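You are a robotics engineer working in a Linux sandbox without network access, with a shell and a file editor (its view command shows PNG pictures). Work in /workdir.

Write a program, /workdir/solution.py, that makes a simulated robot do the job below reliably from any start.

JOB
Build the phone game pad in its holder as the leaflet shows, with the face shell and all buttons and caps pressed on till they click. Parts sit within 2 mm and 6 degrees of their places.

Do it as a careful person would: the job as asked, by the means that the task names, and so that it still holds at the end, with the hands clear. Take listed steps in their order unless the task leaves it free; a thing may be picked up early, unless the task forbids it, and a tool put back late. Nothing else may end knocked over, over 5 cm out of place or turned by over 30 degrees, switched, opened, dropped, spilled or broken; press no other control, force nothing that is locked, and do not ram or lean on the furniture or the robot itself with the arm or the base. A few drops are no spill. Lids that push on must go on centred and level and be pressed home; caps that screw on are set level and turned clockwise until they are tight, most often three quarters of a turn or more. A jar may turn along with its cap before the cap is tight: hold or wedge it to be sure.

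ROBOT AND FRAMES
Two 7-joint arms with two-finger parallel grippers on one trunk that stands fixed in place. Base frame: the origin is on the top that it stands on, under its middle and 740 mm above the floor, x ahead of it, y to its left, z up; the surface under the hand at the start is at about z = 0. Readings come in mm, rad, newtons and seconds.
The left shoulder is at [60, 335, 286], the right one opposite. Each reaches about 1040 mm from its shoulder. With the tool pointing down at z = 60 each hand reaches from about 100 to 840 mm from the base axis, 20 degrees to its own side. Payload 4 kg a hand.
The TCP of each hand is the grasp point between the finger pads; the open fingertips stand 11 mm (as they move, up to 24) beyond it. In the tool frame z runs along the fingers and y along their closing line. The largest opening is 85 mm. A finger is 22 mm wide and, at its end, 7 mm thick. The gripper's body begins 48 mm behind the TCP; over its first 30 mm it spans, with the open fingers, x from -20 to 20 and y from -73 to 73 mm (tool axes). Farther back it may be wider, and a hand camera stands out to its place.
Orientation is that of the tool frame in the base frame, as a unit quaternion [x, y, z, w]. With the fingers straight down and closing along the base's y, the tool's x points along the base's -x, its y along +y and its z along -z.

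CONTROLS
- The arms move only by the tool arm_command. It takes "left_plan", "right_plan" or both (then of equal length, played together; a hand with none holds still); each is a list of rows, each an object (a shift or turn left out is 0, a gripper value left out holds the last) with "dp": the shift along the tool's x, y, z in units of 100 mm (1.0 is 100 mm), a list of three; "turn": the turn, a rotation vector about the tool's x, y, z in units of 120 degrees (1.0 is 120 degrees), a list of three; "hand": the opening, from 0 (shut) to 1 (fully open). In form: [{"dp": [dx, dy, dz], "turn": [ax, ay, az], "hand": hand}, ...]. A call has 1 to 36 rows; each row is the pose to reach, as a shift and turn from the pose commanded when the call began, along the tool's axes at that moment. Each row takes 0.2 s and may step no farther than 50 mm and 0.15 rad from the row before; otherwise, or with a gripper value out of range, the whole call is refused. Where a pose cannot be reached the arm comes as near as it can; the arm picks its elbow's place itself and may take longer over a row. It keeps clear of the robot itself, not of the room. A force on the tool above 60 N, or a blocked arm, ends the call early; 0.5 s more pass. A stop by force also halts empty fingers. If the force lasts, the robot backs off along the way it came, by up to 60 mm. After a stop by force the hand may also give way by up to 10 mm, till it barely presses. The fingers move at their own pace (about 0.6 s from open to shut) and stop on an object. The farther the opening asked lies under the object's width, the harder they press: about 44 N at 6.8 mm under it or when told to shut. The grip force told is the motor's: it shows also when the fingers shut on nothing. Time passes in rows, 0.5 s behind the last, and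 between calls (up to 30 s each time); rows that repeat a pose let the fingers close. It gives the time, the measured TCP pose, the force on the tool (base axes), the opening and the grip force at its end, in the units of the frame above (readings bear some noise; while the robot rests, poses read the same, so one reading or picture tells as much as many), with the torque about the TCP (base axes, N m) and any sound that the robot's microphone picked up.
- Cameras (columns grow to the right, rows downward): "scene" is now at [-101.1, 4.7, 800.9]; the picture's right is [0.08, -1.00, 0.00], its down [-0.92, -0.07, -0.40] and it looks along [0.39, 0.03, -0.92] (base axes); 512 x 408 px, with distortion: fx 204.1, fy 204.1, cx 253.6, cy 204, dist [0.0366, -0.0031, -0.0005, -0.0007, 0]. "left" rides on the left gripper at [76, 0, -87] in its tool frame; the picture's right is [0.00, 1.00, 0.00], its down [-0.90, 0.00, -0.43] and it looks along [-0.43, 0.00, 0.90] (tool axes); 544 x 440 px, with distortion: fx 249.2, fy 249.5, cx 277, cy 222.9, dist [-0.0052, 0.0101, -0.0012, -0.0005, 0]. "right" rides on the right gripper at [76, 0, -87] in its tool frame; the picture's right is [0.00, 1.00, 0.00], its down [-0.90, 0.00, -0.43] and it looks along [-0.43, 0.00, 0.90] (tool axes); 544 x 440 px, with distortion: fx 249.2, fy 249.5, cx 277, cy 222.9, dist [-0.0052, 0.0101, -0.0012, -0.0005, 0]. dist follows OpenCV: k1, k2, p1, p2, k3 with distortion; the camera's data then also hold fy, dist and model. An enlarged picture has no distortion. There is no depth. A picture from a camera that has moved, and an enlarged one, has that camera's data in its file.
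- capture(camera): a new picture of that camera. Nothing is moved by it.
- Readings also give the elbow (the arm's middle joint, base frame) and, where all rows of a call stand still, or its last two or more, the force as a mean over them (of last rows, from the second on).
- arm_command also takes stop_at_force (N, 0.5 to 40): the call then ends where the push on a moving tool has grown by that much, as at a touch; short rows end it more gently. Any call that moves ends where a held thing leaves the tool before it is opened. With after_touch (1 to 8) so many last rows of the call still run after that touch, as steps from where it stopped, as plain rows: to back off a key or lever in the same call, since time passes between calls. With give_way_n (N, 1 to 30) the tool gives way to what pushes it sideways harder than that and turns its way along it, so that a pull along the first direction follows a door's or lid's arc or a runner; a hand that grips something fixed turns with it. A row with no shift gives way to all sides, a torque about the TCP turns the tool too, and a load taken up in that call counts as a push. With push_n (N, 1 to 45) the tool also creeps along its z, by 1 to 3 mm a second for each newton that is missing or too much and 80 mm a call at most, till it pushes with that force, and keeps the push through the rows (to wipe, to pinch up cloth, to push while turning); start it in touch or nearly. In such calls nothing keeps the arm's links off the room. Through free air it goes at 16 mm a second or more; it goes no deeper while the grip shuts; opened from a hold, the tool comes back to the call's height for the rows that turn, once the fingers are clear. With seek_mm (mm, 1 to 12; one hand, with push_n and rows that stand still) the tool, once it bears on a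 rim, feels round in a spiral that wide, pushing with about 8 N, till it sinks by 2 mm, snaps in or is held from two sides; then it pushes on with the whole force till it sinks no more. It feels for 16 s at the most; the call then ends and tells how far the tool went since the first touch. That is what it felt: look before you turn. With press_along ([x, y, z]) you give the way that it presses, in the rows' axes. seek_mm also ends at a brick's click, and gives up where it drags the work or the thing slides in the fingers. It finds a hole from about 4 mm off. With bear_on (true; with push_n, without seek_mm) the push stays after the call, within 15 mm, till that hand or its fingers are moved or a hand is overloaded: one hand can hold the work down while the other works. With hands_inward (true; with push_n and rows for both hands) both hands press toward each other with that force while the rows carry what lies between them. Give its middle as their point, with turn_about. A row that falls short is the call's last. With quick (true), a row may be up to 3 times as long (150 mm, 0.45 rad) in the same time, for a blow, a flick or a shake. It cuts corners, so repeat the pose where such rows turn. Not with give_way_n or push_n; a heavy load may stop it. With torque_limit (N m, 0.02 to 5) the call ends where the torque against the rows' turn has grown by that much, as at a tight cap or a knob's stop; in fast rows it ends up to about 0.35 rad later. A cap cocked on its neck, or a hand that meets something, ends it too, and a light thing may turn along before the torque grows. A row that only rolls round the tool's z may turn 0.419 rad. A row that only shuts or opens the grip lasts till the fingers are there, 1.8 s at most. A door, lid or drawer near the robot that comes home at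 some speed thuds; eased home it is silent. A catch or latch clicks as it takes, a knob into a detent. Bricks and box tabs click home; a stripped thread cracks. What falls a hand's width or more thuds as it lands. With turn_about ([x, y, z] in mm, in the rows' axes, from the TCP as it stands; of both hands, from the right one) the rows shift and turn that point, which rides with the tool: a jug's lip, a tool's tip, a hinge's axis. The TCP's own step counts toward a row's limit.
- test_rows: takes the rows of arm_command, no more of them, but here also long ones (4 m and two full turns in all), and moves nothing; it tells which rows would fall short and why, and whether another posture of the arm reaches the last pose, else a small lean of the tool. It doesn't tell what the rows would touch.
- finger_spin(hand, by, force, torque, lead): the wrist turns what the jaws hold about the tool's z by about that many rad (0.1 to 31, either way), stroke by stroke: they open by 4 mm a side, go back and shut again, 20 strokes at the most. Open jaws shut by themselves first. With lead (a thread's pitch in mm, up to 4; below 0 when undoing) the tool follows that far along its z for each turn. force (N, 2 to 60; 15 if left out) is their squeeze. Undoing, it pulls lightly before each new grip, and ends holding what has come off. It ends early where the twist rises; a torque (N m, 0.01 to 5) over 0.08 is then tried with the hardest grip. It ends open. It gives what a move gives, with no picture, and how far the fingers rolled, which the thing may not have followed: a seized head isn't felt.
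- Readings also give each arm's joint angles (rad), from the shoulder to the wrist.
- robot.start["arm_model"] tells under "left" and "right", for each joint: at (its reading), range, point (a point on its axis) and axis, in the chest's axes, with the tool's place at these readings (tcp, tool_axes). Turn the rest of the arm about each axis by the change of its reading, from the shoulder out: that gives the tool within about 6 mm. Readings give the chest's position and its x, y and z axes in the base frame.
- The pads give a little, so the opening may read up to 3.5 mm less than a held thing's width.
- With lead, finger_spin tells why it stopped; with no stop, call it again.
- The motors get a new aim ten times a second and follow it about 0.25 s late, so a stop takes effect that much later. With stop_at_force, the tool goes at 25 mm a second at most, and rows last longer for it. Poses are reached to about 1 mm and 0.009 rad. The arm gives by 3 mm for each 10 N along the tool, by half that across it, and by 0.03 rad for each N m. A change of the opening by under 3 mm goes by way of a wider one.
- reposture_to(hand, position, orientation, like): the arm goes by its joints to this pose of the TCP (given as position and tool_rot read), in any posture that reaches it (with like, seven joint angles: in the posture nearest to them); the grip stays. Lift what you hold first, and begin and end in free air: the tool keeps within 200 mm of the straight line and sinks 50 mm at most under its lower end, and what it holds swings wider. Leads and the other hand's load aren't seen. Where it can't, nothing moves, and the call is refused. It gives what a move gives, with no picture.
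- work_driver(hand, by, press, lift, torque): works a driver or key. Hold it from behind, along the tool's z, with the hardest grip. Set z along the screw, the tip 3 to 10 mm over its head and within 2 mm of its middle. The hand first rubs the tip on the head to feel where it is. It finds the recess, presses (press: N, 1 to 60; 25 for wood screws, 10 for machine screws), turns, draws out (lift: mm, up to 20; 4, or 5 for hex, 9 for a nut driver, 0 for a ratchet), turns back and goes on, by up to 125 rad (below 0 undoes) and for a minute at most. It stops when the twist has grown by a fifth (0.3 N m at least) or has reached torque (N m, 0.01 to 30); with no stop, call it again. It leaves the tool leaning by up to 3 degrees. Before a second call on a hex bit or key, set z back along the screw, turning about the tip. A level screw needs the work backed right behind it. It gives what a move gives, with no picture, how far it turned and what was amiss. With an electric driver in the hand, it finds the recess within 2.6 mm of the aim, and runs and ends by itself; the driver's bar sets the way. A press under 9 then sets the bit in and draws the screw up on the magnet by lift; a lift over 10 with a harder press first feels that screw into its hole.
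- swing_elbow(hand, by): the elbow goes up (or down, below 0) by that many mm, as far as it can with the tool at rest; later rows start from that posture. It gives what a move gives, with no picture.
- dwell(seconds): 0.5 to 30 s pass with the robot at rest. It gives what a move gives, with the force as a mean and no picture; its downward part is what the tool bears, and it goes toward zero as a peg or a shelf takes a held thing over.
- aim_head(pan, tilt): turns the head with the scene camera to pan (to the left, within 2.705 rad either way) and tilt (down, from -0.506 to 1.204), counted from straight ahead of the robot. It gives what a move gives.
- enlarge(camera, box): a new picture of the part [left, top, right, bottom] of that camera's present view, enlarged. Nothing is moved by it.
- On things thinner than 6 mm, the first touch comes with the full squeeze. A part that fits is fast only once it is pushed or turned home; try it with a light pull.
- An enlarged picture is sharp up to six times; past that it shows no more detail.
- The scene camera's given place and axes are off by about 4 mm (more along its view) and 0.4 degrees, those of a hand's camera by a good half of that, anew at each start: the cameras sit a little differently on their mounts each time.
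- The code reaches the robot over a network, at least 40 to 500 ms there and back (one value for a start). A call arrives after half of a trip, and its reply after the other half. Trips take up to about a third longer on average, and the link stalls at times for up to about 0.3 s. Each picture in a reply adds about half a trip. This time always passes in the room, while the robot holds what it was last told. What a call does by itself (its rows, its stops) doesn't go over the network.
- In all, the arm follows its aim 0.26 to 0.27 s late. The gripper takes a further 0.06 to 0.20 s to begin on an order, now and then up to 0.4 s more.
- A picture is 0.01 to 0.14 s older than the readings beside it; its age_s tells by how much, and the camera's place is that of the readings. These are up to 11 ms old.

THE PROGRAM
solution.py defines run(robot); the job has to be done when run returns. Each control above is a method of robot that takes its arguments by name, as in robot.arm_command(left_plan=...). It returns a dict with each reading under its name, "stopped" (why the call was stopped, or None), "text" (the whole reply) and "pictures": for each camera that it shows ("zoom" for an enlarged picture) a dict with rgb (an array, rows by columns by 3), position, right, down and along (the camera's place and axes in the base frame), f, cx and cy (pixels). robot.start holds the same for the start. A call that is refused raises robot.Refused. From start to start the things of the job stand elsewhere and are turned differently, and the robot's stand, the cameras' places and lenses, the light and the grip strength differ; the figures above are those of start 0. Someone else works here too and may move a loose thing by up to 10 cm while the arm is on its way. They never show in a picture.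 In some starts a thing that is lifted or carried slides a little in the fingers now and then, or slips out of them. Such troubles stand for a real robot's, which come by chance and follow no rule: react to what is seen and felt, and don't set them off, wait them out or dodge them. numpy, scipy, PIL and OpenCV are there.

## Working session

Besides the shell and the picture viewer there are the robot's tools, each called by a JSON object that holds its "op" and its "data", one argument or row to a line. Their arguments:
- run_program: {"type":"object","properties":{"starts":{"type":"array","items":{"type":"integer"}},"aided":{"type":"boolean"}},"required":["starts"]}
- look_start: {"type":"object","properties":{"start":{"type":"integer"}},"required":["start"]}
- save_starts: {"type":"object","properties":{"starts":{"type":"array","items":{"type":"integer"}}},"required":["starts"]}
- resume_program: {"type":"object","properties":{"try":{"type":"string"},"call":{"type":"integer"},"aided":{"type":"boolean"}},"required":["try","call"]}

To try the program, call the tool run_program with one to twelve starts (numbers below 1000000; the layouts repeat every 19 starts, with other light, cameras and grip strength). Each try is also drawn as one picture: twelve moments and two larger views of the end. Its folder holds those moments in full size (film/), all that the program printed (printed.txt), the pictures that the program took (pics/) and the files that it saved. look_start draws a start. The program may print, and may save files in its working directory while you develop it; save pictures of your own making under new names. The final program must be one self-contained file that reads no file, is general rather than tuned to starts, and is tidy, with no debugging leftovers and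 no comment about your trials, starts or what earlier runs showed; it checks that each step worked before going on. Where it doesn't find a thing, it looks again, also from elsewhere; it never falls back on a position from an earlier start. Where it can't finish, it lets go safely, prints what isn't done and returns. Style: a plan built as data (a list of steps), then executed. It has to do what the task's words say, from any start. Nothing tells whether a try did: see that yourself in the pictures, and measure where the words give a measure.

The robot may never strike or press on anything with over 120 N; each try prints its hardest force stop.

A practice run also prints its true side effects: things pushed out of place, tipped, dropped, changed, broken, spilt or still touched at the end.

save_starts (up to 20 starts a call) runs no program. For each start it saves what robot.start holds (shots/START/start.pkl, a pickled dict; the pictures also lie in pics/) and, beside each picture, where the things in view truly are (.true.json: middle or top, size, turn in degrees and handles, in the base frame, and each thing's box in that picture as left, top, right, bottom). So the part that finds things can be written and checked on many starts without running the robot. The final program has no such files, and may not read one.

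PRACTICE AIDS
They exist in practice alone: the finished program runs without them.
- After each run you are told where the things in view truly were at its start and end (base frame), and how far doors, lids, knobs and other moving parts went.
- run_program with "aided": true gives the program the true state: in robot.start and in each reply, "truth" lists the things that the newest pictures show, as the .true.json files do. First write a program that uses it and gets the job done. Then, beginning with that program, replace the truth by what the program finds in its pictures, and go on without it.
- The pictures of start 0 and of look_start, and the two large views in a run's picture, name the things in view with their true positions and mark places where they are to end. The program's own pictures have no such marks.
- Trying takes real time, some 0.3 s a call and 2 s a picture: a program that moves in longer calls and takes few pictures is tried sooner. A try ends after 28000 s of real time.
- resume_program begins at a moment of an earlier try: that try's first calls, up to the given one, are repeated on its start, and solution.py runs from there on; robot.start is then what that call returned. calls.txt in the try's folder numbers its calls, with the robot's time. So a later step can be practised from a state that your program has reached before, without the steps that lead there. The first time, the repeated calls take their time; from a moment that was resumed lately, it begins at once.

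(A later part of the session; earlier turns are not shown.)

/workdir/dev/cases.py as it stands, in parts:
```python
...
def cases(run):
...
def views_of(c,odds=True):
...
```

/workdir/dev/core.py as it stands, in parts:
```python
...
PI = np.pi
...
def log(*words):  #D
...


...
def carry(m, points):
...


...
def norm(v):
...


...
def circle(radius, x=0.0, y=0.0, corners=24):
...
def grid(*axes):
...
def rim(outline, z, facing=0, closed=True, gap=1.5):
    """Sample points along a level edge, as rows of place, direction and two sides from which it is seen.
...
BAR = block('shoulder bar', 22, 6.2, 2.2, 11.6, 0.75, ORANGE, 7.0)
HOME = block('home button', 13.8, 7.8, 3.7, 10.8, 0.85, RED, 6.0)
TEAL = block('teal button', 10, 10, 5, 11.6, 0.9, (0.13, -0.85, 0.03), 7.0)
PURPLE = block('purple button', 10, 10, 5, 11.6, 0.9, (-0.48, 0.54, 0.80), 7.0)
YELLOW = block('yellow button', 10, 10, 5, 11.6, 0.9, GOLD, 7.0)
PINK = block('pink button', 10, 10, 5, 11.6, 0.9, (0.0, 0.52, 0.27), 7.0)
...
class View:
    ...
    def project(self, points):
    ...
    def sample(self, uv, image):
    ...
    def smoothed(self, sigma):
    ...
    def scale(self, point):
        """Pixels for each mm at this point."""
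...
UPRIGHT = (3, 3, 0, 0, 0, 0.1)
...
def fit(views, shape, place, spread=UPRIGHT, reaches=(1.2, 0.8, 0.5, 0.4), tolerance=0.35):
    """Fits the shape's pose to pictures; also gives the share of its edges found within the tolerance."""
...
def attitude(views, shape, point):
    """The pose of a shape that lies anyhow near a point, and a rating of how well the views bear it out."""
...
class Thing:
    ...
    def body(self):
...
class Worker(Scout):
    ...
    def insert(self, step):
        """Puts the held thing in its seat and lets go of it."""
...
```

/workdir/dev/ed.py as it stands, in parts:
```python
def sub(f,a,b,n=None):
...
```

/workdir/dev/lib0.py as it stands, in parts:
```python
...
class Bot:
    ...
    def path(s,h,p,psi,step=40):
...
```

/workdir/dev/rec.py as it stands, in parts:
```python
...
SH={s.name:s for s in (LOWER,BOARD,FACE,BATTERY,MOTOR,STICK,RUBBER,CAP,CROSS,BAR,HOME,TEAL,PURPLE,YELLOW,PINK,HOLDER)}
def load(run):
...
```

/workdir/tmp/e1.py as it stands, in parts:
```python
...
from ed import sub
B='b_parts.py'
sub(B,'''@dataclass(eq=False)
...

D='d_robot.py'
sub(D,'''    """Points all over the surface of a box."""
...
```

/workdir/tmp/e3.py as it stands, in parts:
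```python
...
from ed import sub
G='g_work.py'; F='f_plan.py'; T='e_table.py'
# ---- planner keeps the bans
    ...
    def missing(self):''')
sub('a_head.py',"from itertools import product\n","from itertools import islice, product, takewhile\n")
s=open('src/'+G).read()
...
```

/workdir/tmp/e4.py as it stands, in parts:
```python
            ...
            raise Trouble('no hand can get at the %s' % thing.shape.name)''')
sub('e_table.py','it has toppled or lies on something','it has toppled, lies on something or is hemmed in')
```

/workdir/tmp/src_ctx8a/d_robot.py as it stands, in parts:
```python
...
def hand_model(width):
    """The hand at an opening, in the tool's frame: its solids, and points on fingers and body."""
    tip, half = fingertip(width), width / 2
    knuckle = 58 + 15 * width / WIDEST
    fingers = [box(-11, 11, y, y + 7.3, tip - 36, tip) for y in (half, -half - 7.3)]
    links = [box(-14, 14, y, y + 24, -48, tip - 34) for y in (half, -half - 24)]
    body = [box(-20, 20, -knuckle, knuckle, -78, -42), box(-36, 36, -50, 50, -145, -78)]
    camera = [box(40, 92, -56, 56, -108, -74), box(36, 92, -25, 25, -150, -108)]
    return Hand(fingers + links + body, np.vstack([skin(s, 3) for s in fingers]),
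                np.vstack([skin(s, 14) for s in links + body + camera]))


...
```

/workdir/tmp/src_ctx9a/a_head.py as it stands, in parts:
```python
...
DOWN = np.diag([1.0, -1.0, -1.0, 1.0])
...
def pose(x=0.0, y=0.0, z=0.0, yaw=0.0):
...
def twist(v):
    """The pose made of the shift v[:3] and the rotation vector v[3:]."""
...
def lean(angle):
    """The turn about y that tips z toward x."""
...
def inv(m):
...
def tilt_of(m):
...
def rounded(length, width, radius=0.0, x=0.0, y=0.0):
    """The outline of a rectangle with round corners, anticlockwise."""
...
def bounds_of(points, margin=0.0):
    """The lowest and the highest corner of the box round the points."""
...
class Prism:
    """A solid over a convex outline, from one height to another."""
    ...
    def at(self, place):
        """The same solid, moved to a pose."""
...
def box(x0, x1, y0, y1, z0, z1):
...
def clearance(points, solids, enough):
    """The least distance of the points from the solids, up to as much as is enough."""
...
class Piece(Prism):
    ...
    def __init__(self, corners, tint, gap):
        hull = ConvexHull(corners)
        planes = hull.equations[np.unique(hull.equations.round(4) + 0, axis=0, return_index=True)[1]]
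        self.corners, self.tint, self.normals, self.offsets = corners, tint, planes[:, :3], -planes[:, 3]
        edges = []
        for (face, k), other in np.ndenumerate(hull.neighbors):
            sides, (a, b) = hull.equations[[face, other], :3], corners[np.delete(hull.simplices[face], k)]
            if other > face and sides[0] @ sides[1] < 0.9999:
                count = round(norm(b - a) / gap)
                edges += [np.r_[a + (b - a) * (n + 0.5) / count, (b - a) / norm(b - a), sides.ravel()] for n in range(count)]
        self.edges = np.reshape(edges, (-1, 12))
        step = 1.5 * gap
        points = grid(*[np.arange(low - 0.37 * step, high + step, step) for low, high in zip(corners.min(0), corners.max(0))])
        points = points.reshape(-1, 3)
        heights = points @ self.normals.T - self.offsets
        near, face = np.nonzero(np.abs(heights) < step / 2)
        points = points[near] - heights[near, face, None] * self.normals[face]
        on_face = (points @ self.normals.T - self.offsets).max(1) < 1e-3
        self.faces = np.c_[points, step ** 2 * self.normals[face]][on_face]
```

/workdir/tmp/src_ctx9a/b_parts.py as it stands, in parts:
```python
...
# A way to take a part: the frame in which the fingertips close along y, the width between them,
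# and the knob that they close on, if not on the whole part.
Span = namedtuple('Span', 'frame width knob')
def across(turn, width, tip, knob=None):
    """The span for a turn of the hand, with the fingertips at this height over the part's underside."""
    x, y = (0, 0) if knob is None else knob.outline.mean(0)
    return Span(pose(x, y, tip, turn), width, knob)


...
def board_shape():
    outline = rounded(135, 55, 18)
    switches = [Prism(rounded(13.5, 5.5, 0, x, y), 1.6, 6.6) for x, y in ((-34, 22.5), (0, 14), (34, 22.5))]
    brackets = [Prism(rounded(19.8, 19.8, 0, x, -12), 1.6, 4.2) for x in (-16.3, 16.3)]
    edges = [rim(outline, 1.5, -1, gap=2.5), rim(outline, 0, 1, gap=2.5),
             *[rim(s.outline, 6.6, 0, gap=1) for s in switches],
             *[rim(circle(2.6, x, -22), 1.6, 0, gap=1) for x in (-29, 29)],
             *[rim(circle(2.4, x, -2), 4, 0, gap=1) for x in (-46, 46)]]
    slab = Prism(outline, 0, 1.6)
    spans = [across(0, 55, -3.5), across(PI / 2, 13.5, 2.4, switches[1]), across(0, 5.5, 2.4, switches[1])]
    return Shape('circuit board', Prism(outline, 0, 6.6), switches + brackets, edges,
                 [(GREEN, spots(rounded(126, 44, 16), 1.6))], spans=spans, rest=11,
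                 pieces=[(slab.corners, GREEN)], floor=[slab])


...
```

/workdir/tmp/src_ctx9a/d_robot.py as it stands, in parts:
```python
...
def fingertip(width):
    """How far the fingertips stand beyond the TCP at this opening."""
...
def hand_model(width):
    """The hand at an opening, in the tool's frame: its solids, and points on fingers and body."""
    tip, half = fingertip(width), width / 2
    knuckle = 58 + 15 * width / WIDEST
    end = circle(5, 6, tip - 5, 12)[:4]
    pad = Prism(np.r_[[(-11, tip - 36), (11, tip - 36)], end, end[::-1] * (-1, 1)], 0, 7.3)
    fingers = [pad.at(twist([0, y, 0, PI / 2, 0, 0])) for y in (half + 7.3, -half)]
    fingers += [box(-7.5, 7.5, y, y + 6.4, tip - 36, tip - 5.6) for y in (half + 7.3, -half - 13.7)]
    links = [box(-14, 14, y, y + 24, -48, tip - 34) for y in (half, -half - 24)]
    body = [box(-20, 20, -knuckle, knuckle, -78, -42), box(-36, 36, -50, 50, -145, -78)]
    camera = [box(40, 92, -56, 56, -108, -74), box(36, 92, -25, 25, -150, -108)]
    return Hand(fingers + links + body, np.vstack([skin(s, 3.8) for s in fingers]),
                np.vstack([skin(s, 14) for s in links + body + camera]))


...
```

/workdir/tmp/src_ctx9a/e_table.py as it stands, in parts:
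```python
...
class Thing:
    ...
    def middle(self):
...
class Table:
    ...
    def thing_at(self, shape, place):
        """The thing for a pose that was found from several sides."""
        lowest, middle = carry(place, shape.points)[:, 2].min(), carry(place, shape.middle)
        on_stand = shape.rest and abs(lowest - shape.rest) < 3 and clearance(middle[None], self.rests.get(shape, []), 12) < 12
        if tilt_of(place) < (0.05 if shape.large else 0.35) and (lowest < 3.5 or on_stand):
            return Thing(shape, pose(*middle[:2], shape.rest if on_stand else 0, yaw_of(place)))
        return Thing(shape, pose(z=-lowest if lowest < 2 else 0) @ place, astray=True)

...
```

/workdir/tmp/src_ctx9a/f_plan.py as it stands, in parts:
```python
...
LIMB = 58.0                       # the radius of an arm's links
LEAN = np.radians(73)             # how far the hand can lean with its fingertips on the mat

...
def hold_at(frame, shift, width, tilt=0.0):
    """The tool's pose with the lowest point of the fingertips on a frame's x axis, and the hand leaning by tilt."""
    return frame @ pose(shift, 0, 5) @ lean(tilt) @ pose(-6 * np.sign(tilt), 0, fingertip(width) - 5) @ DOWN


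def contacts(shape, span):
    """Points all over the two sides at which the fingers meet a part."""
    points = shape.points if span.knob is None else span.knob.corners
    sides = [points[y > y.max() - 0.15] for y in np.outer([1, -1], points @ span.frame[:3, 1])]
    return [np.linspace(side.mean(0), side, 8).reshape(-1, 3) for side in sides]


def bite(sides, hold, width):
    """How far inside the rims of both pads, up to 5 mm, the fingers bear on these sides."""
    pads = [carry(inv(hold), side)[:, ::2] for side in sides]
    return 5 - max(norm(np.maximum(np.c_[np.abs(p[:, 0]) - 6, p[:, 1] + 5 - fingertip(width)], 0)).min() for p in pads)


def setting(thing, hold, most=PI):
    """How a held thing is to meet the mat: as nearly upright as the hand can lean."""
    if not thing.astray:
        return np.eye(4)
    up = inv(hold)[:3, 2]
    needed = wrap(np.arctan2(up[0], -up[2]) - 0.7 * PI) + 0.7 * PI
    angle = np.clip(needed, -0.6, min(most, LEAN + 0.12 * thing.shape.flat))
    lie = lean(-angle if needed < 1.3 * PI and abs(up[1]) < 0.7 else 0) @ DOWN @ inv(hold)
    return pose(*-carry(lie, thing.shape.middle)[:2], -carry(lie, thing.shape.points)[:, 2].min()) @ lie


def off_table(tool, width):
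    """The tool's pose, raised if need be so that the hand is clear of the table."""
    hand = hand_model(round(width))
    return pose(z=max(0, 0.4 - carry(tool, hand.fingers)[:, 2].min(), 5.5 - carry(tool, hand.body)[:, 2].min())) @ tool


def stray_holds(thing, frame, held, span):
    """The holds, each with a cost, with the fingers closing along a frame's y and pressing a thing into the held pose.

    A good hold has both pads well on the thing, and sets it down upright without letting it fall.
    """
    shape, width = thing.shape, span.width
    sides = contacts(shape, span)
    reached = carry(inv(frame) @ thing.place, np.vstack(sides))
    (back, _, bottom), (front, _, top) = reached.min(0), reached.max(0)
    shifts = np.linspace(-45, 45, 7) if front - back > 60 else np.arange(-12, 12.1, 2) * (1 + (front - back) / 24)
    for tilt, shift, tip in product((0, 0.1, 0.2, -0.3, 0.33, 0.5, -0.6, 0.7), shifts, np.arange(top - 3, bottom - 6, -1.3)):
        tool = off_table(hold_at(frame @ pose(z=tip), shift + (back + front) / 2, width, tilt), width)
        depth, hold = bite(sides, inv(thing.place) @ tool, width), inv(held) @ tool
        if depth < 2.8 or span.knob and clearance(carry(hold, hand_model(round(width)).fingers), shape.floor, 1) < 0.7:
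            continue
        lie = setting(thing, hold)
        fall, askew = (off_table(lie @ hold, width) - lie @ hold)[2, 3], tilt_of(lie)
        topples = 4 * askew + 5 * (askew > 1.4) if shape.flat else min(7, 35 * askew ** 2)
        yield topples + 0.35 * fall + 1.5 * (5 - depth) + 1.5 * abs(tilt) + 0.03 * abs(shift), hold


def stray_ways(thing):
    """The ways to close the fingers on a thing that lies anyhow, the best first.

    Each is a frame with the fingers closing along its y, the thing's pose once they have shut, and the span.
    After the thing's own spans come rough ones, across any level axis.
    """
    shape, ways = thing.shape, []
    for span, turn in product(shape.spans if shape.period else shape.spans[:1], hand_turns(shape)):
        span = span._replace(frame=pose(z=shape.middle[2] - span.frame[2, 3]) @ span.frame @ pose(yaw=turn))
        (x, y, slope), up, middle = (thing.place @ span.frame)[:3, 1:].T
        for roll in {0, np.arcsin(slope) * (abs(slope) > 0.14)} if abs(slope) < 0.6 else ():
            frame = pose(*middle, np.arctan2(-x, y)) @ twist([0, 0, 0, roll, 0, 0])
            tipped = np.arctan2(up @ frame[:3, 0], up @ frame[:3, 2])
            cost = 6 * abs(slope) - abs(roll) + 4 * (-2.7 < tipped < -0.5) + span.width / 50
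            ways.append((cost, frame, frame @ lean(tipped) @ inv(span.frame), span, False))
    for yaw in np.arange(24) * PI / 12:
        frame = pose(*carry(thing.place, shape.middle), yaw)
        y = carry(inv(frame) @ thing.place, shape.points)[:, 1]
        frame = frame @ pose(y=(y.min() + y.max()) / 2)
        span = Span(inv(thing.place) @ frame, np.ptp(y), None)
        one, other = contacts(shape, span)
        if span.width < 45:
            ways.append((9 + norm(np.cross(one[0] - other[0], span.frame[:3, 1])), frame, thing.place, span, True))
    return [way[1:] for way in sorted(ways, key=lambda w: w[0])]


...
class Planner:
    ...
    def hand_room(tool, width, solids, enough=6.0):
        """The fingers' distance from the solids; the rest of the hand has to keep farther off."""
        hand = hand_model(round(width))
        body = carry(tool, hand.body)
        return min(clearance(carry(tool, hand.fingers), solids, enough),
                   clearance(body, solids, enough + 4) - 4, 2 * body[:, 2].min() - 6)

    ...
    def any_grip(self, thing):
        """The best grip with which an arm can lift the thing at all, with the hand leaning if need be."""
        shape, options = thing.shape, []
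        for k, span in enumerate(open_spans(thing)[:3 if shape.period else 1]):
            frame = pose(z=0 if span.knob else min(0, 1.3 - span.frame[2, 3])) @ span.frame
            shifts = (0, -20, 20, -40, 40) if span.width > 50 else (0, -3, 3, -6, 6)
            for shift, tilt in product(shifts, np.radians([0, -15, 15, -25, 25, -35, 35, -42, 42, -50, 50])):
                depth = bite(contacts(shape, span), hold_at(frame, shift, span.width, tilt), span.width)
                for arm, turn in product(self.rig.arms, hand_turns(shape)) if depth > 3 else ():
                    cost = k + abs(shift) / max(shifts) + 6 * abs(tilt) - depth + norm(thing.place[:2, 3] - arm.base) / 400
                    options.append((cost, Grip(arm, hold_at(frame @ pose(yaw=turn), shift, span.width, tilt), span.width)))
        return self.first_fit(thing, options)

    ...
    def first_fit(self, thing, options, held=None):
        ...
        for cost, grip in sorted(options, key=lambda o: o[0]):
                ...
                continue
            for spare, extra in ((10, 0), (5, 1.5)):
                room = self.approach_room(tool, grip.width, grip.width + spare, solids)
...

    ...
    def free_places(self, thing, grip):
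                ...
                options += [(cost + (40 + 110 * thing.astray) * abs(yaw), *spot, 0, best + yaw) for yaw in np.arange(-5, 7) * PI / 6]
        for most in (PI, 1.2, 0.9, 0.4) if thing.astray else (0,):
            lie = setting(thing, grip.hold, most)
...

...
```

View /workdir/tmp/rec.png

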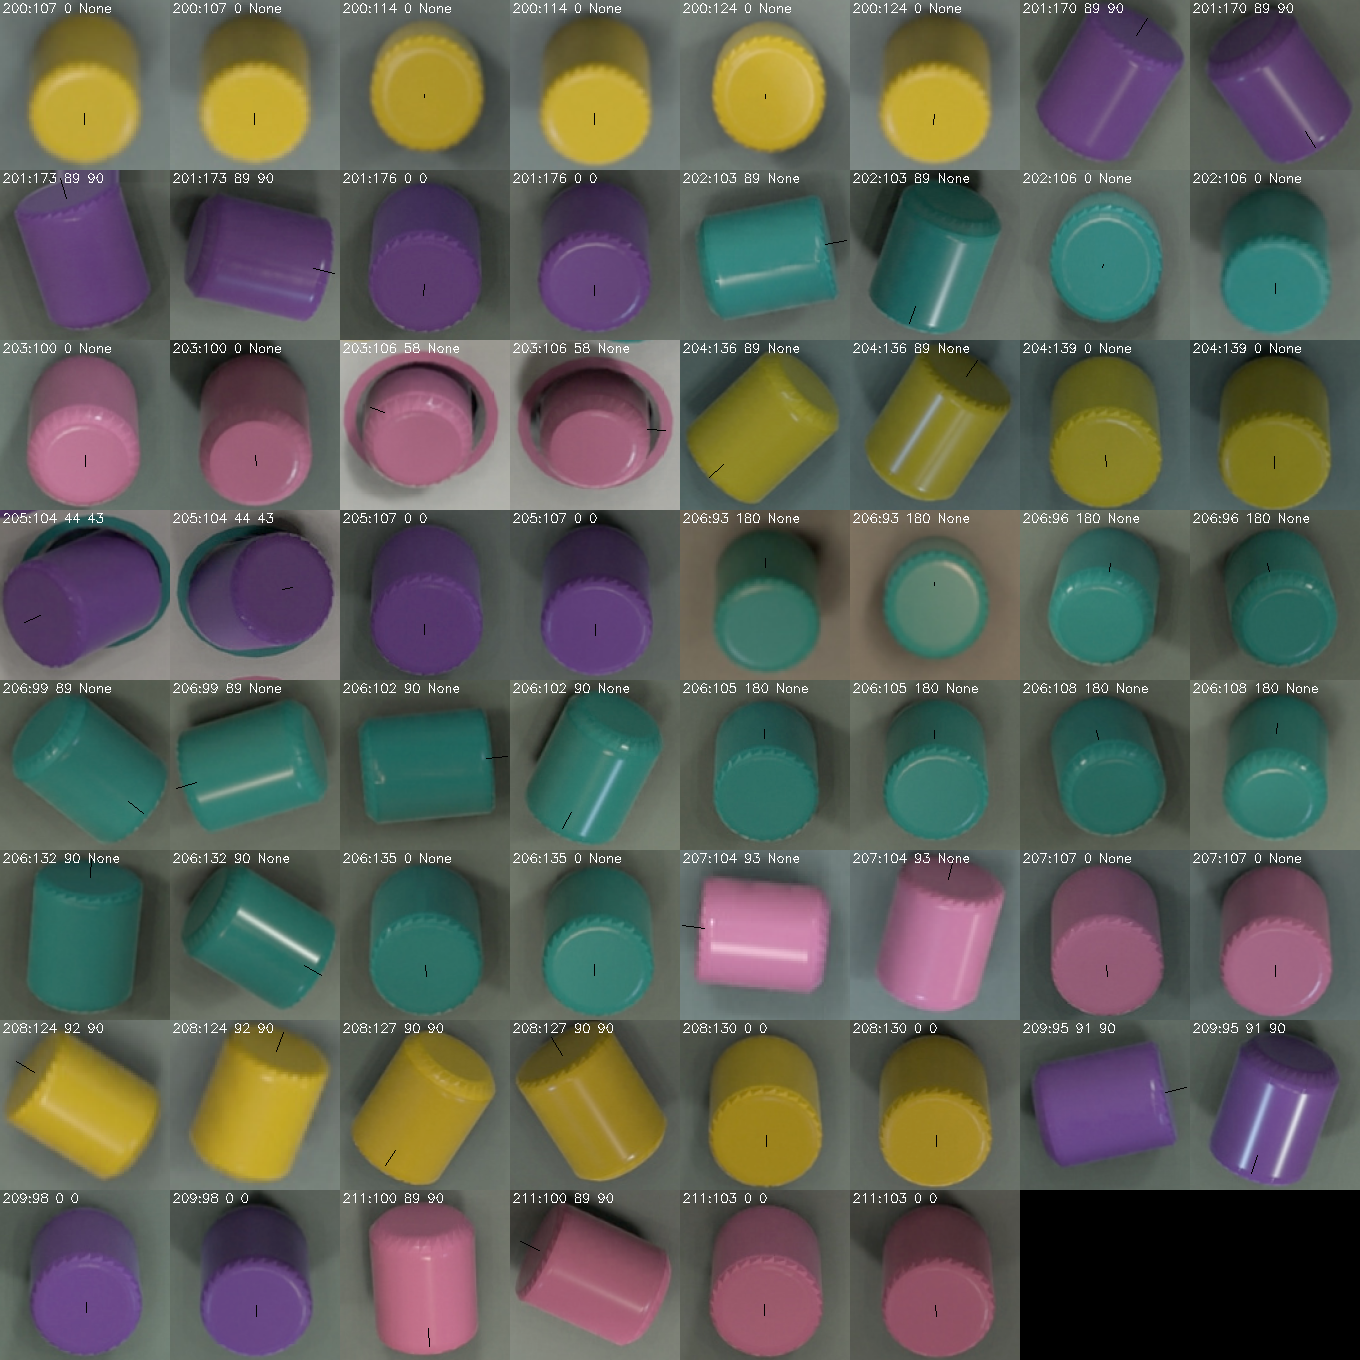

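```bash
cd /workdir && cat > tmp/a3.py <<'EOF'
import sys; sys.path.insert(0,'/workdir/dev')
from cases import *
import t_case
B=(TEAL,PINK,PURPLE,YELLOW)
D=[]
for c in cases('022'):
    if c['S'].plain and c['reach']<100 and abs(c['found'][0][0][2,2])>.99:
        P=c['found'][0][0]; S=c['S']; D.append((c['id'],S.name,P if P[2,2]>0 else P@S.overturn,views_of(c,False),c['id'] in('203:100','206:93','206:96','206:108')))
for c in t_case.cases('01'):
    S=SH[c['shape']]
    if S.plain and c['reach']<100 and c['truth'] and len(c['views'])>1:
        tr=c['truth'][0]; 
        if tr[-1] in (0,180) and norm(np.array(tr[1])-c['point'])<8:
            vs=t_case.views_of(c); P,m=attitude(vs,S,np.array(tr[1],float))
            for v in vs: v.odds=None
            if abs(P[2,2])>.99 and m>.6: D.append((c['id'],S.name,P if P[2,2]>0 else P@S.overturn,vs,tr[-1]==180))
pickle.dump(D,open('tmp/bevels.pkl','wb'))
print([(d[0],d[1][:4],d[4]) for d in D])
EOF
python3 tmp/a3.py | cut -c1-2500; cat > tmp/a4.py <<'EOF'
import sys; sys.path.insert(0,'/workdir/dev')
from cases import *
D=pickle.load(open('tmp/bevels.pkl','rb'))
ins=np.arange(-0.3,2.3,0.15)
print(' '*22,*['%4.2f'%i for i in ins])
for id,name,P,vs,down in sorted(D,key=lambda d:(d[1][:2] in('sh','ho') and d[1][:2] or '',d[4])):
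    S=SH[name]; edge=rim(S.body.outline,S.height,1,gap=0.25); pr=[]
    for v in vs:
        pts=edge[None,:,:3]-(ins[:,None,None]+np.array([-.12,.12])[:,None,None,None])*edge[None,:,6:9]
        im=np.log(v.smoothed(0.7)+10); a,b=(v.sample(v.project(carry(P,p)),im) for p in pts)
        pr.append(norm(a-b).mean(1))
    print('%-10s %-4s %d %4.1f'%(id[-10:],name[:4],down,vs[0].scale(P[:3,3])),*['%4d'%(1000*x) for x in np.mean(pr,0)])
EOF
python3 tmp/a4.py
```

```text
[('200:88', 'shou', False), ('200:107', 'yell', False), ('200:114', 'yell', False), ('200:124', 'yell', False), ('201:176', 'purp', False), ('202:84', 'home', False), ('202:106', 'teal', False), ('203:81', 'shou', False), ('203:100', 'pink', True), ('204:117', 'shou', False), ('204:139', 'yell', False), ('205:83', 'home', False), ('205:87', 'home', False), ('205:107', 'purp', False), ('206:73', 'home', False), ('206:93', 'teal', True), ('206:96', 'teal', True), ('206:105', 'teal', False), ('206:108', 'teal', True), ('206:135', 'teal', False), ('207:66', 'shou', False), ('207:74', 'shou', False), ('207:84', 'shou', False), ('207:107', 'pink', False), ('208:104', 'shou', False), ('208:130', 'yell', False), ('209:98', 'purp', False), ('211:80', 'shou', False), ('211:103', 'pink', False), ('016_20:0', 'home', False), ('016_23:0', 'home', False), ('016_23:2', 'shou', False), ('016_25:0', 'shou', False), ('017_20:3', 'home', True), ('017_23:11', 'teal', True), ('017_25:7', 'shou', False), ('019_45:25', 'purp', False), ('019_53:7', 'purp', False)]
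                       -0.30 -0.15 0.00 0.15 0.30 0.45 0.60 0.75 0.90 1.05 1.20 1.35 1.50 1.65 1.80 1.95 2.10 2.25
200:107    yell 0  4.4  186  224  243  239  219  188  156  125  105   95   96   86   67   47   28   17   11    9
200:114    yell 0  6.7  230  311  358  339  265  182  138  129  120  107  102  104  100   93   68   39   18   12
200:124    yell 0  8.6  236  328  387  371  287  208  171  154  122  121  134  129  108   90   57   30   18   15
201:176    purp 0  8.4  121  182  245  239  191  127  106  145  121  117  126   84   59   43   31   22   14   11
202:106    teal 0  8.6  161  259  318  307  219  158  119  142  162  152  164  149  147   80   30   19   14   14
204:139    yell 0  8.1  273  369  400  299  186  163  162  133  118  100  103   93   67   79   68   37   21   19
205:107    purp 0  8.3  155  222  229  219  168  137  108   81   54   60   48   38   31   15   11   12   12   12
206:105    teal 0  8.1  153  263  329  281  206  192  158  130  192  216  159   98   89   49   23   14   12   12
206:135    teal 0  8.1  154  245  292  281  244  197  152  143  154  182  178  136   76   69   45   22   13   12
207:107    pink 0  8.1  218  323  286  203  171  136  110   84   63   52   56   43   35   24   15   11    9    9
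208:130    yell 0  8.4  291  382  429  341  210  178  158  131  116   89   88   65   79   63   33   22   22   21
209:98     purp 0  8.3  148  206  234  191  162  142  114   84   67   53   53   38   42   25   13   10   10    9
211:103    pink 0  8.4  215  238  233  202  166  127  105   79   50   37   32   25   24   14   11   11   10    9
019_45:25  purp 0  8.2  154  202  207  192  166  153  124   92   62   50   41   40   34   17   13   12   11   11
019_53:7   purp 0  8.3  145  193  203  169  140  119  106   87   78   78   79   55   52   44   20   14   12   10
203:100    pink 1  8.3  164  240  257  189  135  113   95   90   97   95   91   87   76   60   40   30   26   19
206:93     teal 1  5.7  150  222  272  262  204  173  181  195  196  161  126   90   65   55   41   27   17   10
206:96     teal 1  8.4  125  152  178  211  213  232  217  152  154  165  138  130  154  134  127  100   61   36
206:108    teal 1  8.2  118  177  218  232  228  224  188  145  121   99  109  129  133  136  143  101   79   71
017_23:11  teal 1  8.7  177  237  237  245  245  193  152  129   94   95  132  173  173  200  216  187  141  176
202:84     home 0  7.9  205  327  366  345  309  165   50   32   24   19   17   19   17   17   17   14   17   17
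205:83     home 0  4.4  199  236  253  237  191  154  116   77   56   52   53   50   39   25   14   10    9    8
205:87     home 0  4.4  170  231  266  255  211  147   98   85   71   53   31   18   13   12   10    8    9    8
206:73     home 0  7.8  250  318  333  387  317  231  120   39   25   23   22   23   19   20   20   20   19   19
016_20:0   home 0  7.8  208  266  282  278  224  202  177  141  104   39   18   17   15   15   15   16   13   15
016_23:0   home 0  7.8  218  232  225  228  199  165  168  136   75   43   27   19   18   17   18   16   18   17
017_20:3   home 1  7.6  264  337  298  330  263  161  152  181  227  235  154   73   36   17   17   15   15   15
200:88     shou 0  6.8  162  193  241  257  225  179  144  116   74   34   18   16   15   14   14   14   13   12
203:81     shou 0  4.3  248  285  293  268  213  148   97   62   36   20   12   10    9    8    7    7    7    7
204:117    shou 0  6.8  280  345  346  278  218  175  132   83   40   25   18   17   15   15   14   14   14   13
207:66     shou 0  6.9  253  300  447  477  371  225  167   84   26   16   15   13   12   12   12   12   12   11
207:74     shou 0  6.8  251  336  367  329  329  243  136   68   28   17   14   13   12   11   11   11   11   11
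207:84     shou 0  6.8  216  295  361  363  268  174   90   33   19   18   16   13   14   13   12   12   12   13
208:104    shou 0  6.8  270  338  385  347  267  172  123   77   37   21   15   14   12   12   12   11   12   12
211:80     shou 0  6.8  196  252  329  361  289  171   98   48   24   18   15   14   13   12   12   12   11   11
016_23:2   shou 0  6.8  203  261  327  314  227  167  132   84   33   13   10    9    9    9    9    9    9   10
016_25:0   shou 0  6.9  228  323  367  385  315  234  100   24   16   14   13   11   10   11   11   10   11   10
017_25:7   shou 0  6.9  245  396  443  371  321  230   93   34   19   16   14   14   15   14   14   13   14   13
```

```bash
cd /workdir && cat > tmp/a4.py <<'EOF'
import sys; sys.path.insert(0,'/workdir/dev')
from cases import *
D=pickle.load(open('tmp/bevels.pkl','rb'))
ims=[]
for id,name,P,vs,down in sorted(D,key=lambda d:-d[4]):
    S=SH[name]
    if S in (BAR,HOME) and not down: continue
    for v in vs[:3]:
        Q=fit([v],S,P,UPRIGHT,(0.8,0.5,0.3))[0]
        ax=np.linspace(-1,1,112)*(S.radius+.8)
        im=v.sample(v.project(carry(Q,grid(ax,ax,[S.height])[:,:,0])),np.float32(v.rgb))
        g=np.log(im+10).mean(-1); m=np.median(g[40:70,40:70]); g=np.uint8(np.clip(128+(g-m)*450,0,255)); g=np.dstack([g]*3).copy()
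        for r in (4.1,): 
            for a in np.arange(8)*PI/4: cv2.circle(g,tuple(np.int32((55.5+55.5*r/(S.radius+.8)*np.array([np.cos(a),np.sin(a)])))),1,(255,0,0),-1)
        cv2.putText(g,'%s %d'%(id[-7:],down),(2,10),0,.36,(255,255,0),1); ims.append(g)
ims+=[ims[0]*0]*(-len(ims)%12)
cv2.imwrite('tmp/rec.png',np.vstack([np.hstack(ims[i:i+12]) for i in range(0,len(ims),12)])[...,::-1])
EOF
python3 tmp/a4.py
```

```text
(no output)
```

View /workdir/tmp/rec.png

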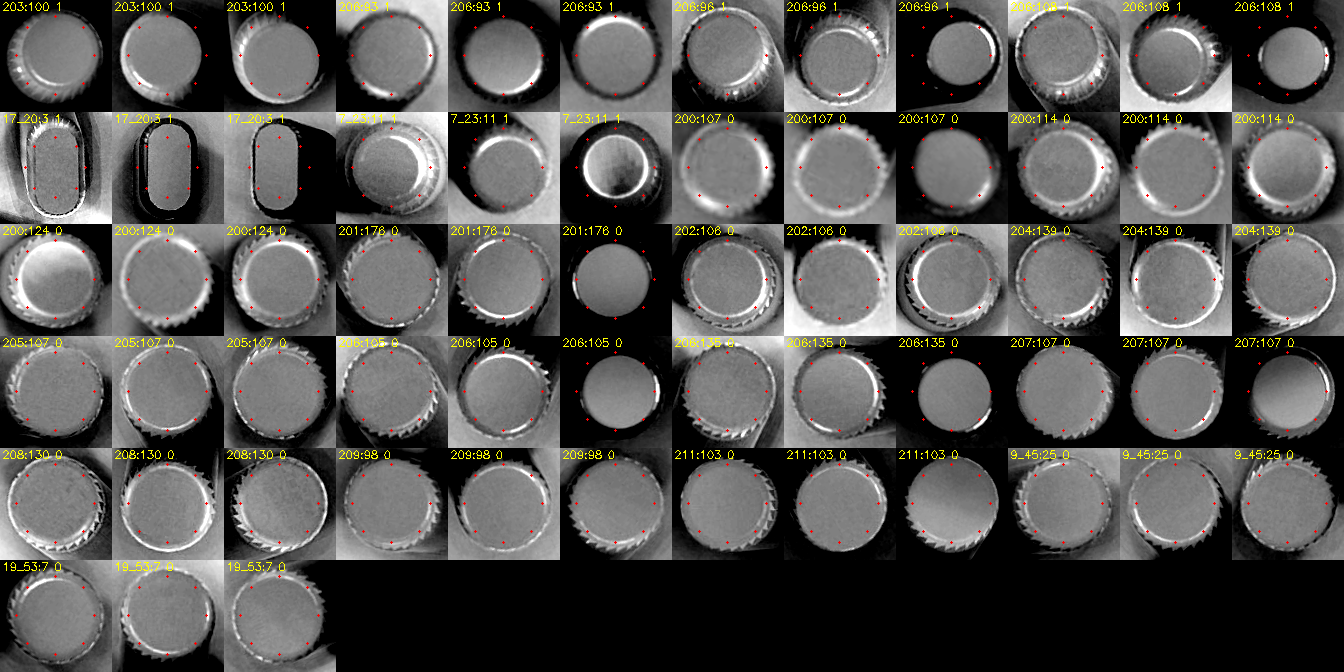

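```bash
cd /workdir && cat > tmp/a5.py <<'EOF'
import sys; sys.path.insert(0,'/workdir/dev')
from cases import *
D=pickle.load(open('tmp/bevels.pkl','rb'))
ins=np.arange(0.3,2.25,0.15)
print(' '*22,*['%4.2f'%i for i in ins])
def prof(v,S,P):
    edge=rim(S.body.outline,S.height,1,gap=0.5); im=np.log(v.smoothed(0.7)+10); ax=np.linspace(-.6,.6,13); sh=grid(ax,ax,[0]).reshape(-1,1,3); out=[]
    for i in ins:
        a,b=(v.sample(v.project(carry(P,edge[:,:3]-(i+d)*edge[:,6:9]+sh)),im) for d in (-.1,.1))
        out.append(np.log(norm(a-b)+0.01).mean(1).max())
    return np.exp(out)-.01
for id,name,P,vs,down in sorted(D,key=lambda d:(d[1][:2] in('sh','ho') and d[1][:2] or '',d[4])):
    S=SH[name]; p=np.mean([prof(v,S,P) for v in vs],0)
    print('%-10s %-4s %d %4.1f'%(id[-10:],name[:4],down,vs[0].scale(P[:3,3])),*['%4d'%(1000*x) for x in p], '%.2f'%(p[7]/p[3]), '%.2f'%(p[8]/p[4]))
EOF
python3 tmp/a5.py
```

```text
                       0.30 0.45 0.60 0.75 0.90 1.05 1.20 1.35 1.50 1.65 1.80 1.95 2.10
200:107    yell 0  4.4  189  170  142  130  123  111   87   62   47   38   33   27   22 0.48 0.38
200:114    yell 0  6.7  220  207  173  160  152  121  112   99   79   60   49   42   39 0.62 0.52
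200:124    yell 0  8.6  238  240  222  179  170  150  140  106   94   63   53   46   41 0.59 0.56
201:176    purp 0  8.4  155  160  175  144  123  148  127   61   44   38   35   30   23 0.42 0.36
202:106    teal 0  8.6  206  224  201  172  135  153  139  125   91   64   57   50   45 0.73 0.67
204:139    yell 0  8.1  298  237  186  129   99   88   74   63   55   52   47   44   39 0.49 0.56
205:107    purp 0  8.3  173  137  113   86   64   52   43   35   30   26   24   22   19 0.41 0.47
206:105    teal 0  8.1  227  211  216  191  177  184  148   77   56   49   43   35   33 0.40 0.32
206:135    teal 0  8.1  229  214  231  183  184  190  156   78   56   49   45   41   34 0.43 0.31
207:107    pink 0  8.1  159  130  128   98   70   78   69   38   27   24   23   21   19 0.39 0.39
208:130    yell 0  8.4  290  222  189  153  109   86   67   57   53   47   43   40   36 0.38 0.49
209:98     purp 0  8.3  184  138  105   83   60   53   46   41   30   26   24   22   20 0.50 0.51
211:103    pink 0  8.4  195  131   96   70   53   45   41   34   27   22   19   17   16 0.48 0.52
019_45:25  purp 0  8.2  178  134  113   84   58   51   45   38   32   26   23   21   19 0.46 0.55
019_53:7   purp 0  8.3  173  143  119   87   66   58   52   43   39   37   33   30   27 0.50 0.59
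203:100    pink 1  8.3  156  161  157  126  128  121   83   68   52   41   38   34   31 0.55 0.41
206:93     teal 1  5.7  219  218  191  153  171  158  113   77   56   48   41   36   30 0.51 0.33
206:96     teal 1  8.4  197  184  191  178  180  180  174  148  161  141  102   62   50 0.83 0.89
206:108    teal 1  8.2  201  191  162  156  161  175  169  142  144  150  125   68   53 0.91 0.90
017_23:11  teal 1  8.7  203  174  159  162  175  167  149  150  217  243  182  147  109 0.92 1.24
202:84     home 0  7.9  262  130   91   78   66   51   31   21   18   16   17   16   16 0.28 0.28
205:83     home 0  4.4  152  121   84   68   57   47   42   35   24   18   17   16   14 0.52 0.43
205:87     home 0  4.4  192  136   83   63   55   45   37   31   25   20   16   13   11 0.50 0.47
206:73     home 0  7.8  322  191  108   90   74   65   50   30   22   19   19   19   19 0.34 0.30
016_20:0   home 0  7.8  265  135  101   83   70   66   54   43   36   25   18   15   15 0.52 0.51
016_23:0   home 0  7.8  189  135   89   77   67   63   56   51   43   31   21   18   16 0.66 0.65
017_20:3   home 1  7.6  264  246  238  253  316  181   89   73   63   54   44   36   25 0.29 0.20
200:88     shou 0  6.8  222  130   92   81   73   64   57   49   37   24   16   13   13 0.61 0.51
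203:81     shou 0  4.3  176  126   78   65   55   44   34   26   19   13    9    8    7 0.41 0.35
204:117    shou 0  6.8  248  158   96   83   78   62   45   35   23   18   15   14   13 0.42 0.30
207:66     shou 0  6.9  387  200  106   95   83   70   54   36   19   12   12   11   11 0.38 0.23
207:74     shou 0  6.8  314  176   96   85   78   64   45   30   19   14   11   11   10 0.36 0.25
207:84     shou 0  6.8  250  129   93   79   67   56   38   20   15   14   12   12   12 0.26 0.23
208:104    shou 0  6.8  287  163   87   76   71   57   43   30   21   16   13   12   11 0.39 0.30
211:80     shou 0  6.8  238  127   92   83   69   53   40   26   17   14   12   11   11 0.32 0.25
016_23:2   shou 0  6.8  225  126   86   76   65   52   42   33   20   12    9    9    9 0.44 0.31
016_25:0   shou 0  6.9  324  147  102   87   73   61   39   17   12   11   10   10   10 0.20 0.18
017_25:7   shou 0  6.9  289  152   97   88   76   61   36   21   14   13   13   13   13 0.24 0.19
```

```bash
cd /workdir
cat > tmp/e5.py <<'EOF'
import sys; sys.path.insert(0,'dev')
from ed import sub
sub('d_robot.py','''    end = circle(5, 6, tip - 5, 12)[:4]
    pad = Prism(np.r_[[(-11, tip - 36), (11, tip - 36)], end, end[::-1] * (-1, 1)], 0, 7.3)
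    fingers = [pad.at(twist([0, y, 0, PI / 2, 0, 0])) for y in (half + 7.3, -half)]
''','''    fingers = [box(-11, 11, y, y + 7.3, tip - 36, tip) for y in (half, -half - 7.3)]
''')
sub('d_robot.py','box(-36, 36, -50, 50, -145, -78)]','Prism(rounded(102, 102, 30), -145, -78)]')
sub('f_plan.py','LEAN = np.radians(73)  ','LEAN = np.radians(67.5)')
sub('f_plan.py','''    return frame @ pose(shift, 0, 5) @ lean(tilt) @ pose(-6 * np.sign(tilt), 0, fingertip(width) - 5) @ DOWN''',
'''    rise = 5 * (np.cos(tilt) + abs(np.sin(tilt)))
    return frame @ pose(shift, 0, rise) @ lean(tilt) @ pose(-6 * np.sign(tilt), 0, fingertip(width) - 5) @ DOWN''')
sub('f_plan.py','shape.points if span.knob is None else span.knob.corners','shape.points if span.knob is None else span.knob')
sub('f_plan.py','''    pads = [carry(inv(hold), side)[:, ::2] for side in sides]
    return 5 - max(norm(np.maximum(np.c_[np.abs(p[:, 0]) - 6, p[:, 1] + 5 - fingertip(width)], 0)).min() for p in pads)''',
'''    pads = [carry(inv(hold), side).T for side in sides]
    return min(5, *[np.minimum(11 - np.abs(x), fingertip(width) - z).max() for x, _, z in pads])''')
sub('f_plan.py','LEAN + 0.12 * thing.shape.flat','LEAN + 0.22 * thing.shape.flat')
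sub('f_plan.py','5.5 - carry(tool, hand.body)','2 - carry(tool, hand.body)')
sub('f_plan.py','2 * body[:, 2].min() - 6)','3 * body[:, 2].min())')
sub('f_plan.py','''        if depth < 2.8 or span.knob and clearance(carry(hold, hand_model(round(width)).fingers), shape.floor, 1) < 0.7:
            continue''','''        if depth < 2.6 or span.knob is not None and clearance(carry(hold, fingers), shape.pieces, 1) < 0.6:
            continue''')
sub('f_plan.py','''    sides = contacts(shape, span)
    reached''','''    sides, fingers = contacts(shape, span), hand_model(round(width + 2)).fingers
    reached''')
sub('f_plan.py','''        topples = 4 * askew + 5 * (askew > 1.4) if shape.flat else min(7, 35 * askew ** 2)
        yield topples + 0.35 * fall''','''        topples = (4 * askew if shape.flat else min(7, 25 * askew ** 2)) + 8 * max(0, askew - 1.5 + 0.3 * shape.flat)
        yield topples + 0.45 * fall''')
sub('f_plan.py','''    After the thing's own spans come rough ones, across any level axis.''','''    After the thing's own spans come rough ones, across any level axis, on the whole of it or on its top.''')
sub('f_plan.py','''    for yaw in np.arange(24) * PI / 12:
        frame = pose(*carry(thing.place, shape.middle), yaw)
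        y = carry(inv(frame) @ thing.place, shape.points)[:, 1]
        frame = frame @ pose(y=(y.min() + y.max()) / 2)
        span = Span(inv(thing.place) @ frame, np.ptp(y), None)
        one, other = contacts(shape, span)
        if span.width < 45:
            ways.append((9 + norm(np.cross(one[0] - other[0], span.frame[:3, 1])), frame, thing.place, span, True))''',
'''    surface = np.vstack([shape.points] + [piece.faces[:, :3] for piece in shape.pieces])
    heights = carry(thing.place, surface)[:, 2]
    for (cost, knob), yaw in product(((9, shape.points), (12, surface[heights > heights.max() - 5.5])), np.arange(24) * PI / 12):
        frame = pose(*thing.middle, yaw)
        y = carry(inv(frame) @ thing.place, knob)[:, 1]
        frame = frame @ pose(y=(y.min() + y.max()) / 2)
        span = Span(inv(thing.place) @ frame, np.ptp(y), knob)
        one, other = contacts(shape, span)
        if 6 < span.width < 45:
            ways.append((cost + norm(np.cross(one[0] - other[0], span.frame[:3, 1])), frame, thing.place, span, True))''')
sub('f_plan.py','pose(z=0 if span.knob else min(0, 1.3 - span.frame[2, 3]))','pose(z=min(0, 1.3 - span.frame[2, 3]) if span.knob is None else 0)')
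sub('f_plan.py','if depth > 3 else ()','if depth > 2.6 else ()')
sub('f_plan.py','for spare, extra in ((10, 0), (5, 1.5)):','for spare, extra in ((10, 0), (5, 1.5), (3, 4)):')
sub('f_plan.py','(PI, 1.2, 0.9, 0.4)','(PI, 1.1, 0.85, 0.4)')
sub('b_parts.py','# and the knob that they close on, if not on the whole part.','# and the points of the knob that they close on, if not on the whole part.')
sub('b_parts.py','knob.outline.mean(0)','knob[:, :2].mean(0)')
sub('b_parts.py','''    spans = [across(0, 55, -3.5), across(PI / 2, 13.5, 2.4, switches[1]), across(0, 5.5, 2.4, switches[1])]''',
'''    knob = switches[1].corners
    spans = [across(0, 55, -3.5), across(PI / 2, 13.5, 2.4, knob), across(0, 5.5, 2.4, knob)]''')
sub('a_head.py','''        edges = []
        for (face, k)''','''        self.bounds, edges = bounds_of(corners), []
        for (face, k)''')
# resting on a stand's base
sub('e_table.py','''        if tilt_of(place) < (0.05 if shape.large else 0.35) and (lowest < 3.5 or on_stand):''',
'''        on_mat = lowest < (1.5 if clearance(middle[None], self.stands, shape.radius) < shape.radius else 3.5)
        if tilt_of(place) < (0.05 if shape.large else 0.35) and (on_mat or on_stand):''')
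sub('e_table.py','pose(z=-lowest if lowest < 2 else 0) @ place','pose(z=-lowest if on_mat and lowest < 2 else 0) @ place')
EOF
python3 tmp/e5.py && ./build.sh && (python3 dev/t_stray.py 0 2>&1 | cut -c1-200 > tmp/o1.txt & python3 dev/t_dry.py 0 1 2 3 4 5 6 7 8 9 2>&1 | cut -c1-250; wait; cat tmp/o1.txt; python3 dev/t_dry.py 10 11 12 13 14 15 16 17 18 2>&1 | cut -c1-250)
```

```text
0 sim 528 s cpu 5 s R L L L L L L L L L L L R R R R R R R R*thumb(t14) R
1 sim 581 s cpu 6 s R R R R*rumbl(t25) R R L L L R R R L R*shoul(t25) R L L L L L L L
2 sim 606 s cpu 6 s L L L R*rumbl(t25) R L L L R L L*face (t0) L L L R*shoul(t14) R R R R L L L R
3 sim 572 s cpu 7 s R R R L L L L R L*stick(t14) L R L L L L R L R R L L
4 sim 544 s cpu 8 s R R R L L L L L L L L R R*shoul(t14) R R L R R R R R
5 sim 580 s cpu 7 s R L*batte(t25) R L L L L L L L L L L R*shoul(t35) R R R R*pink (t14) R R R R R
6 sim 588 s cpu 6 s L L R L L L L R L*stick(t14) L L R R L*shoul(t14) L R R R R R R R
7 sim 619 s cpu 7 s R R L L*rumbl(t14) R R L L R L*stick(t25) R R L L L L L L R*yello(t14) R R R L
8 sim 579 s cpu 7 s R R L L L L L R L*stick(t14) R R R L L R R R R R R L
9 sim 570 s cpu 8 s L L L L L L L L L R R L R R*purpl(t14) R R L L R R R
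0 teal but 90 stray grip left [469.  35.  24.] width 10 20 lean 0.0  set down [447.  22.   2.] tilt 23.0 lean 68.0 fall 0.0 cpu 1.5 sim 44
0 shoulder 90 stray grip left [411.  90.  24.] width 22 32 lean 0.0  set down [478. 101.   1.] tilt 23.0 lean 68.0 fall 0.0 cpu 0.8 sim 40
0 thumb ca 63 stray grip right [ 319. -382.   29.] width 18 28 lean 6.0  set down [464. 116.   0.] tilt 0.0 lean 57.0 fall 6.0 cpu 0.6 sim 38
0 thumb ca 90 stray grip right [ 322. -383.   29.] width 18 28 lean 11.0  set down [ 462. -156.    1.] tilt 11.0 lean 68.0 fall 6.0 cpu 0.7 sim 40
0 thumb ca 180 stray grip right [ 315. -388.   25.] width 18 28 lean 6.0  set down [ 457. -156.   13.] tilt 107.0 lean 67.0 fall 0.0 cpu 0.7 sim 39
0 directio 55 stray grip right [ 450. -102.   37.] width 22.0 32.0 lean 0.0  set down [464. 116.   0.] tilt 0.0 lean 55.0 fall 0.0 cpu 0.6 sim 42
0 directio 180 stray grip right [441. -92.  26.] width 22.0 32.0 lean 19.0  set down [ 444. -115.   12.] tilt 94.0 lean 68.0 fall 1.0 cpu 0.6 sim 41
0 stick mo 90 stray grip right [482. -39.  30.] width 16 26 lean 19.0  set down [ 463. -156.    0.] tilt 4.0 lean 68.0 fall 0.0 cpu 1.1 sim 42
0 rumble m 90 stray grip left [529. 328.  29.] width 24 34 lean 11.0  set down [479. 100.   1.] tilt 11.0 lean 68.0 fall 2.0 cpu 1.5 sim 47
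0 home but 180 stray grip right [402. -43.  27.] width 8.0 18.0 lean 19.0  set down [ 458. -156.    8.] tilt 94.0 lean 68.0 fall 0.0 cpu 1.2 sim 44
0 home but 90 stray grip right [401. -52.  24.] width 14.0 24.0 lean 0.0  set down [ 461. -156.    1.] tilt 23.0 lean 68.0 fall 0.0 cpu 0.8 sim 48
0 battery 180 stray grip left [487. 546.  26.] width 28.0 38.0 lean 29.0  set down [494. 544.  20.] tilt 71.0 lean 80.0 fall 2.0 cpu 2.2 sim 45
0 contact  180 stray grip left [314. 400.  24.] width 33 43 lean 0.0  set down [433. 166.  17.] tilt 100.0 lean 80.0 fall 12.0 cpu 1.2 sim 39
0 contact  90 stray grip left [323. 409.  35.] width 33 43 lean 29.0  set down [464. 116.   0.] tilt 0.0 lean 61.0 fall 8.0 cpu 1.7 sim 42
0 face she 8 stray grip right [ 262. -240.   33.] width 60 70 lean 6.0  set down [ 320. -236.    0.] tilt 0.0 lean 2.0 fall 0.0 cpu 0.3 sim 36
0 circuit  14 stray grip right [377. 252.  37.] width 14.0 24.0 lean 17.0  set down [384. 276.   0.] tilt 0.0 lean 3.0 fall 0.0 cpu 0.5 sim 44
10 sim 532 s cpu 5 s L R R R R L L L L L L L L L L L L*yello(t14) L R R R
11 sim 571 s cpu 6 s L R*batte(t14) R R L L L L L L*stick(t14) R R R R R R R R R R R R
12 sim 565 s cpu 5 s R R L L L L L L R L*face (t0) R R L L L L L L L L R
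13 sim 579 s cpu 7 s L R*batte(t14) R L L L L L L L L L L R R L R R R R R*thumb(t35) R
14 sim 563 s cpu 9 s L R R R R L L L R L R R R R R R R R R R*thumb(t14) L
15 sim 557 s cpu 6 s L L L L L L L L R L R*home (t35) L L R L L R R R R R
16 sim 721 s cpu 8 s R L L*rumbl(t14) R L*rumbl(t35) L L L*conta(t0) R L L*stick(t25) R L R L L L*shoul(t14) L L L L L R R L
17 sim 600 s cpu 5 s R L L L L L L R L*stick(t14) R L R R L*shoul(t14) L L L L R R R L
18 sim 585 s cpu 5 s L L*batte(t14) R R L L L L L L L L L R L R R L*yello(t14) L L L R
```

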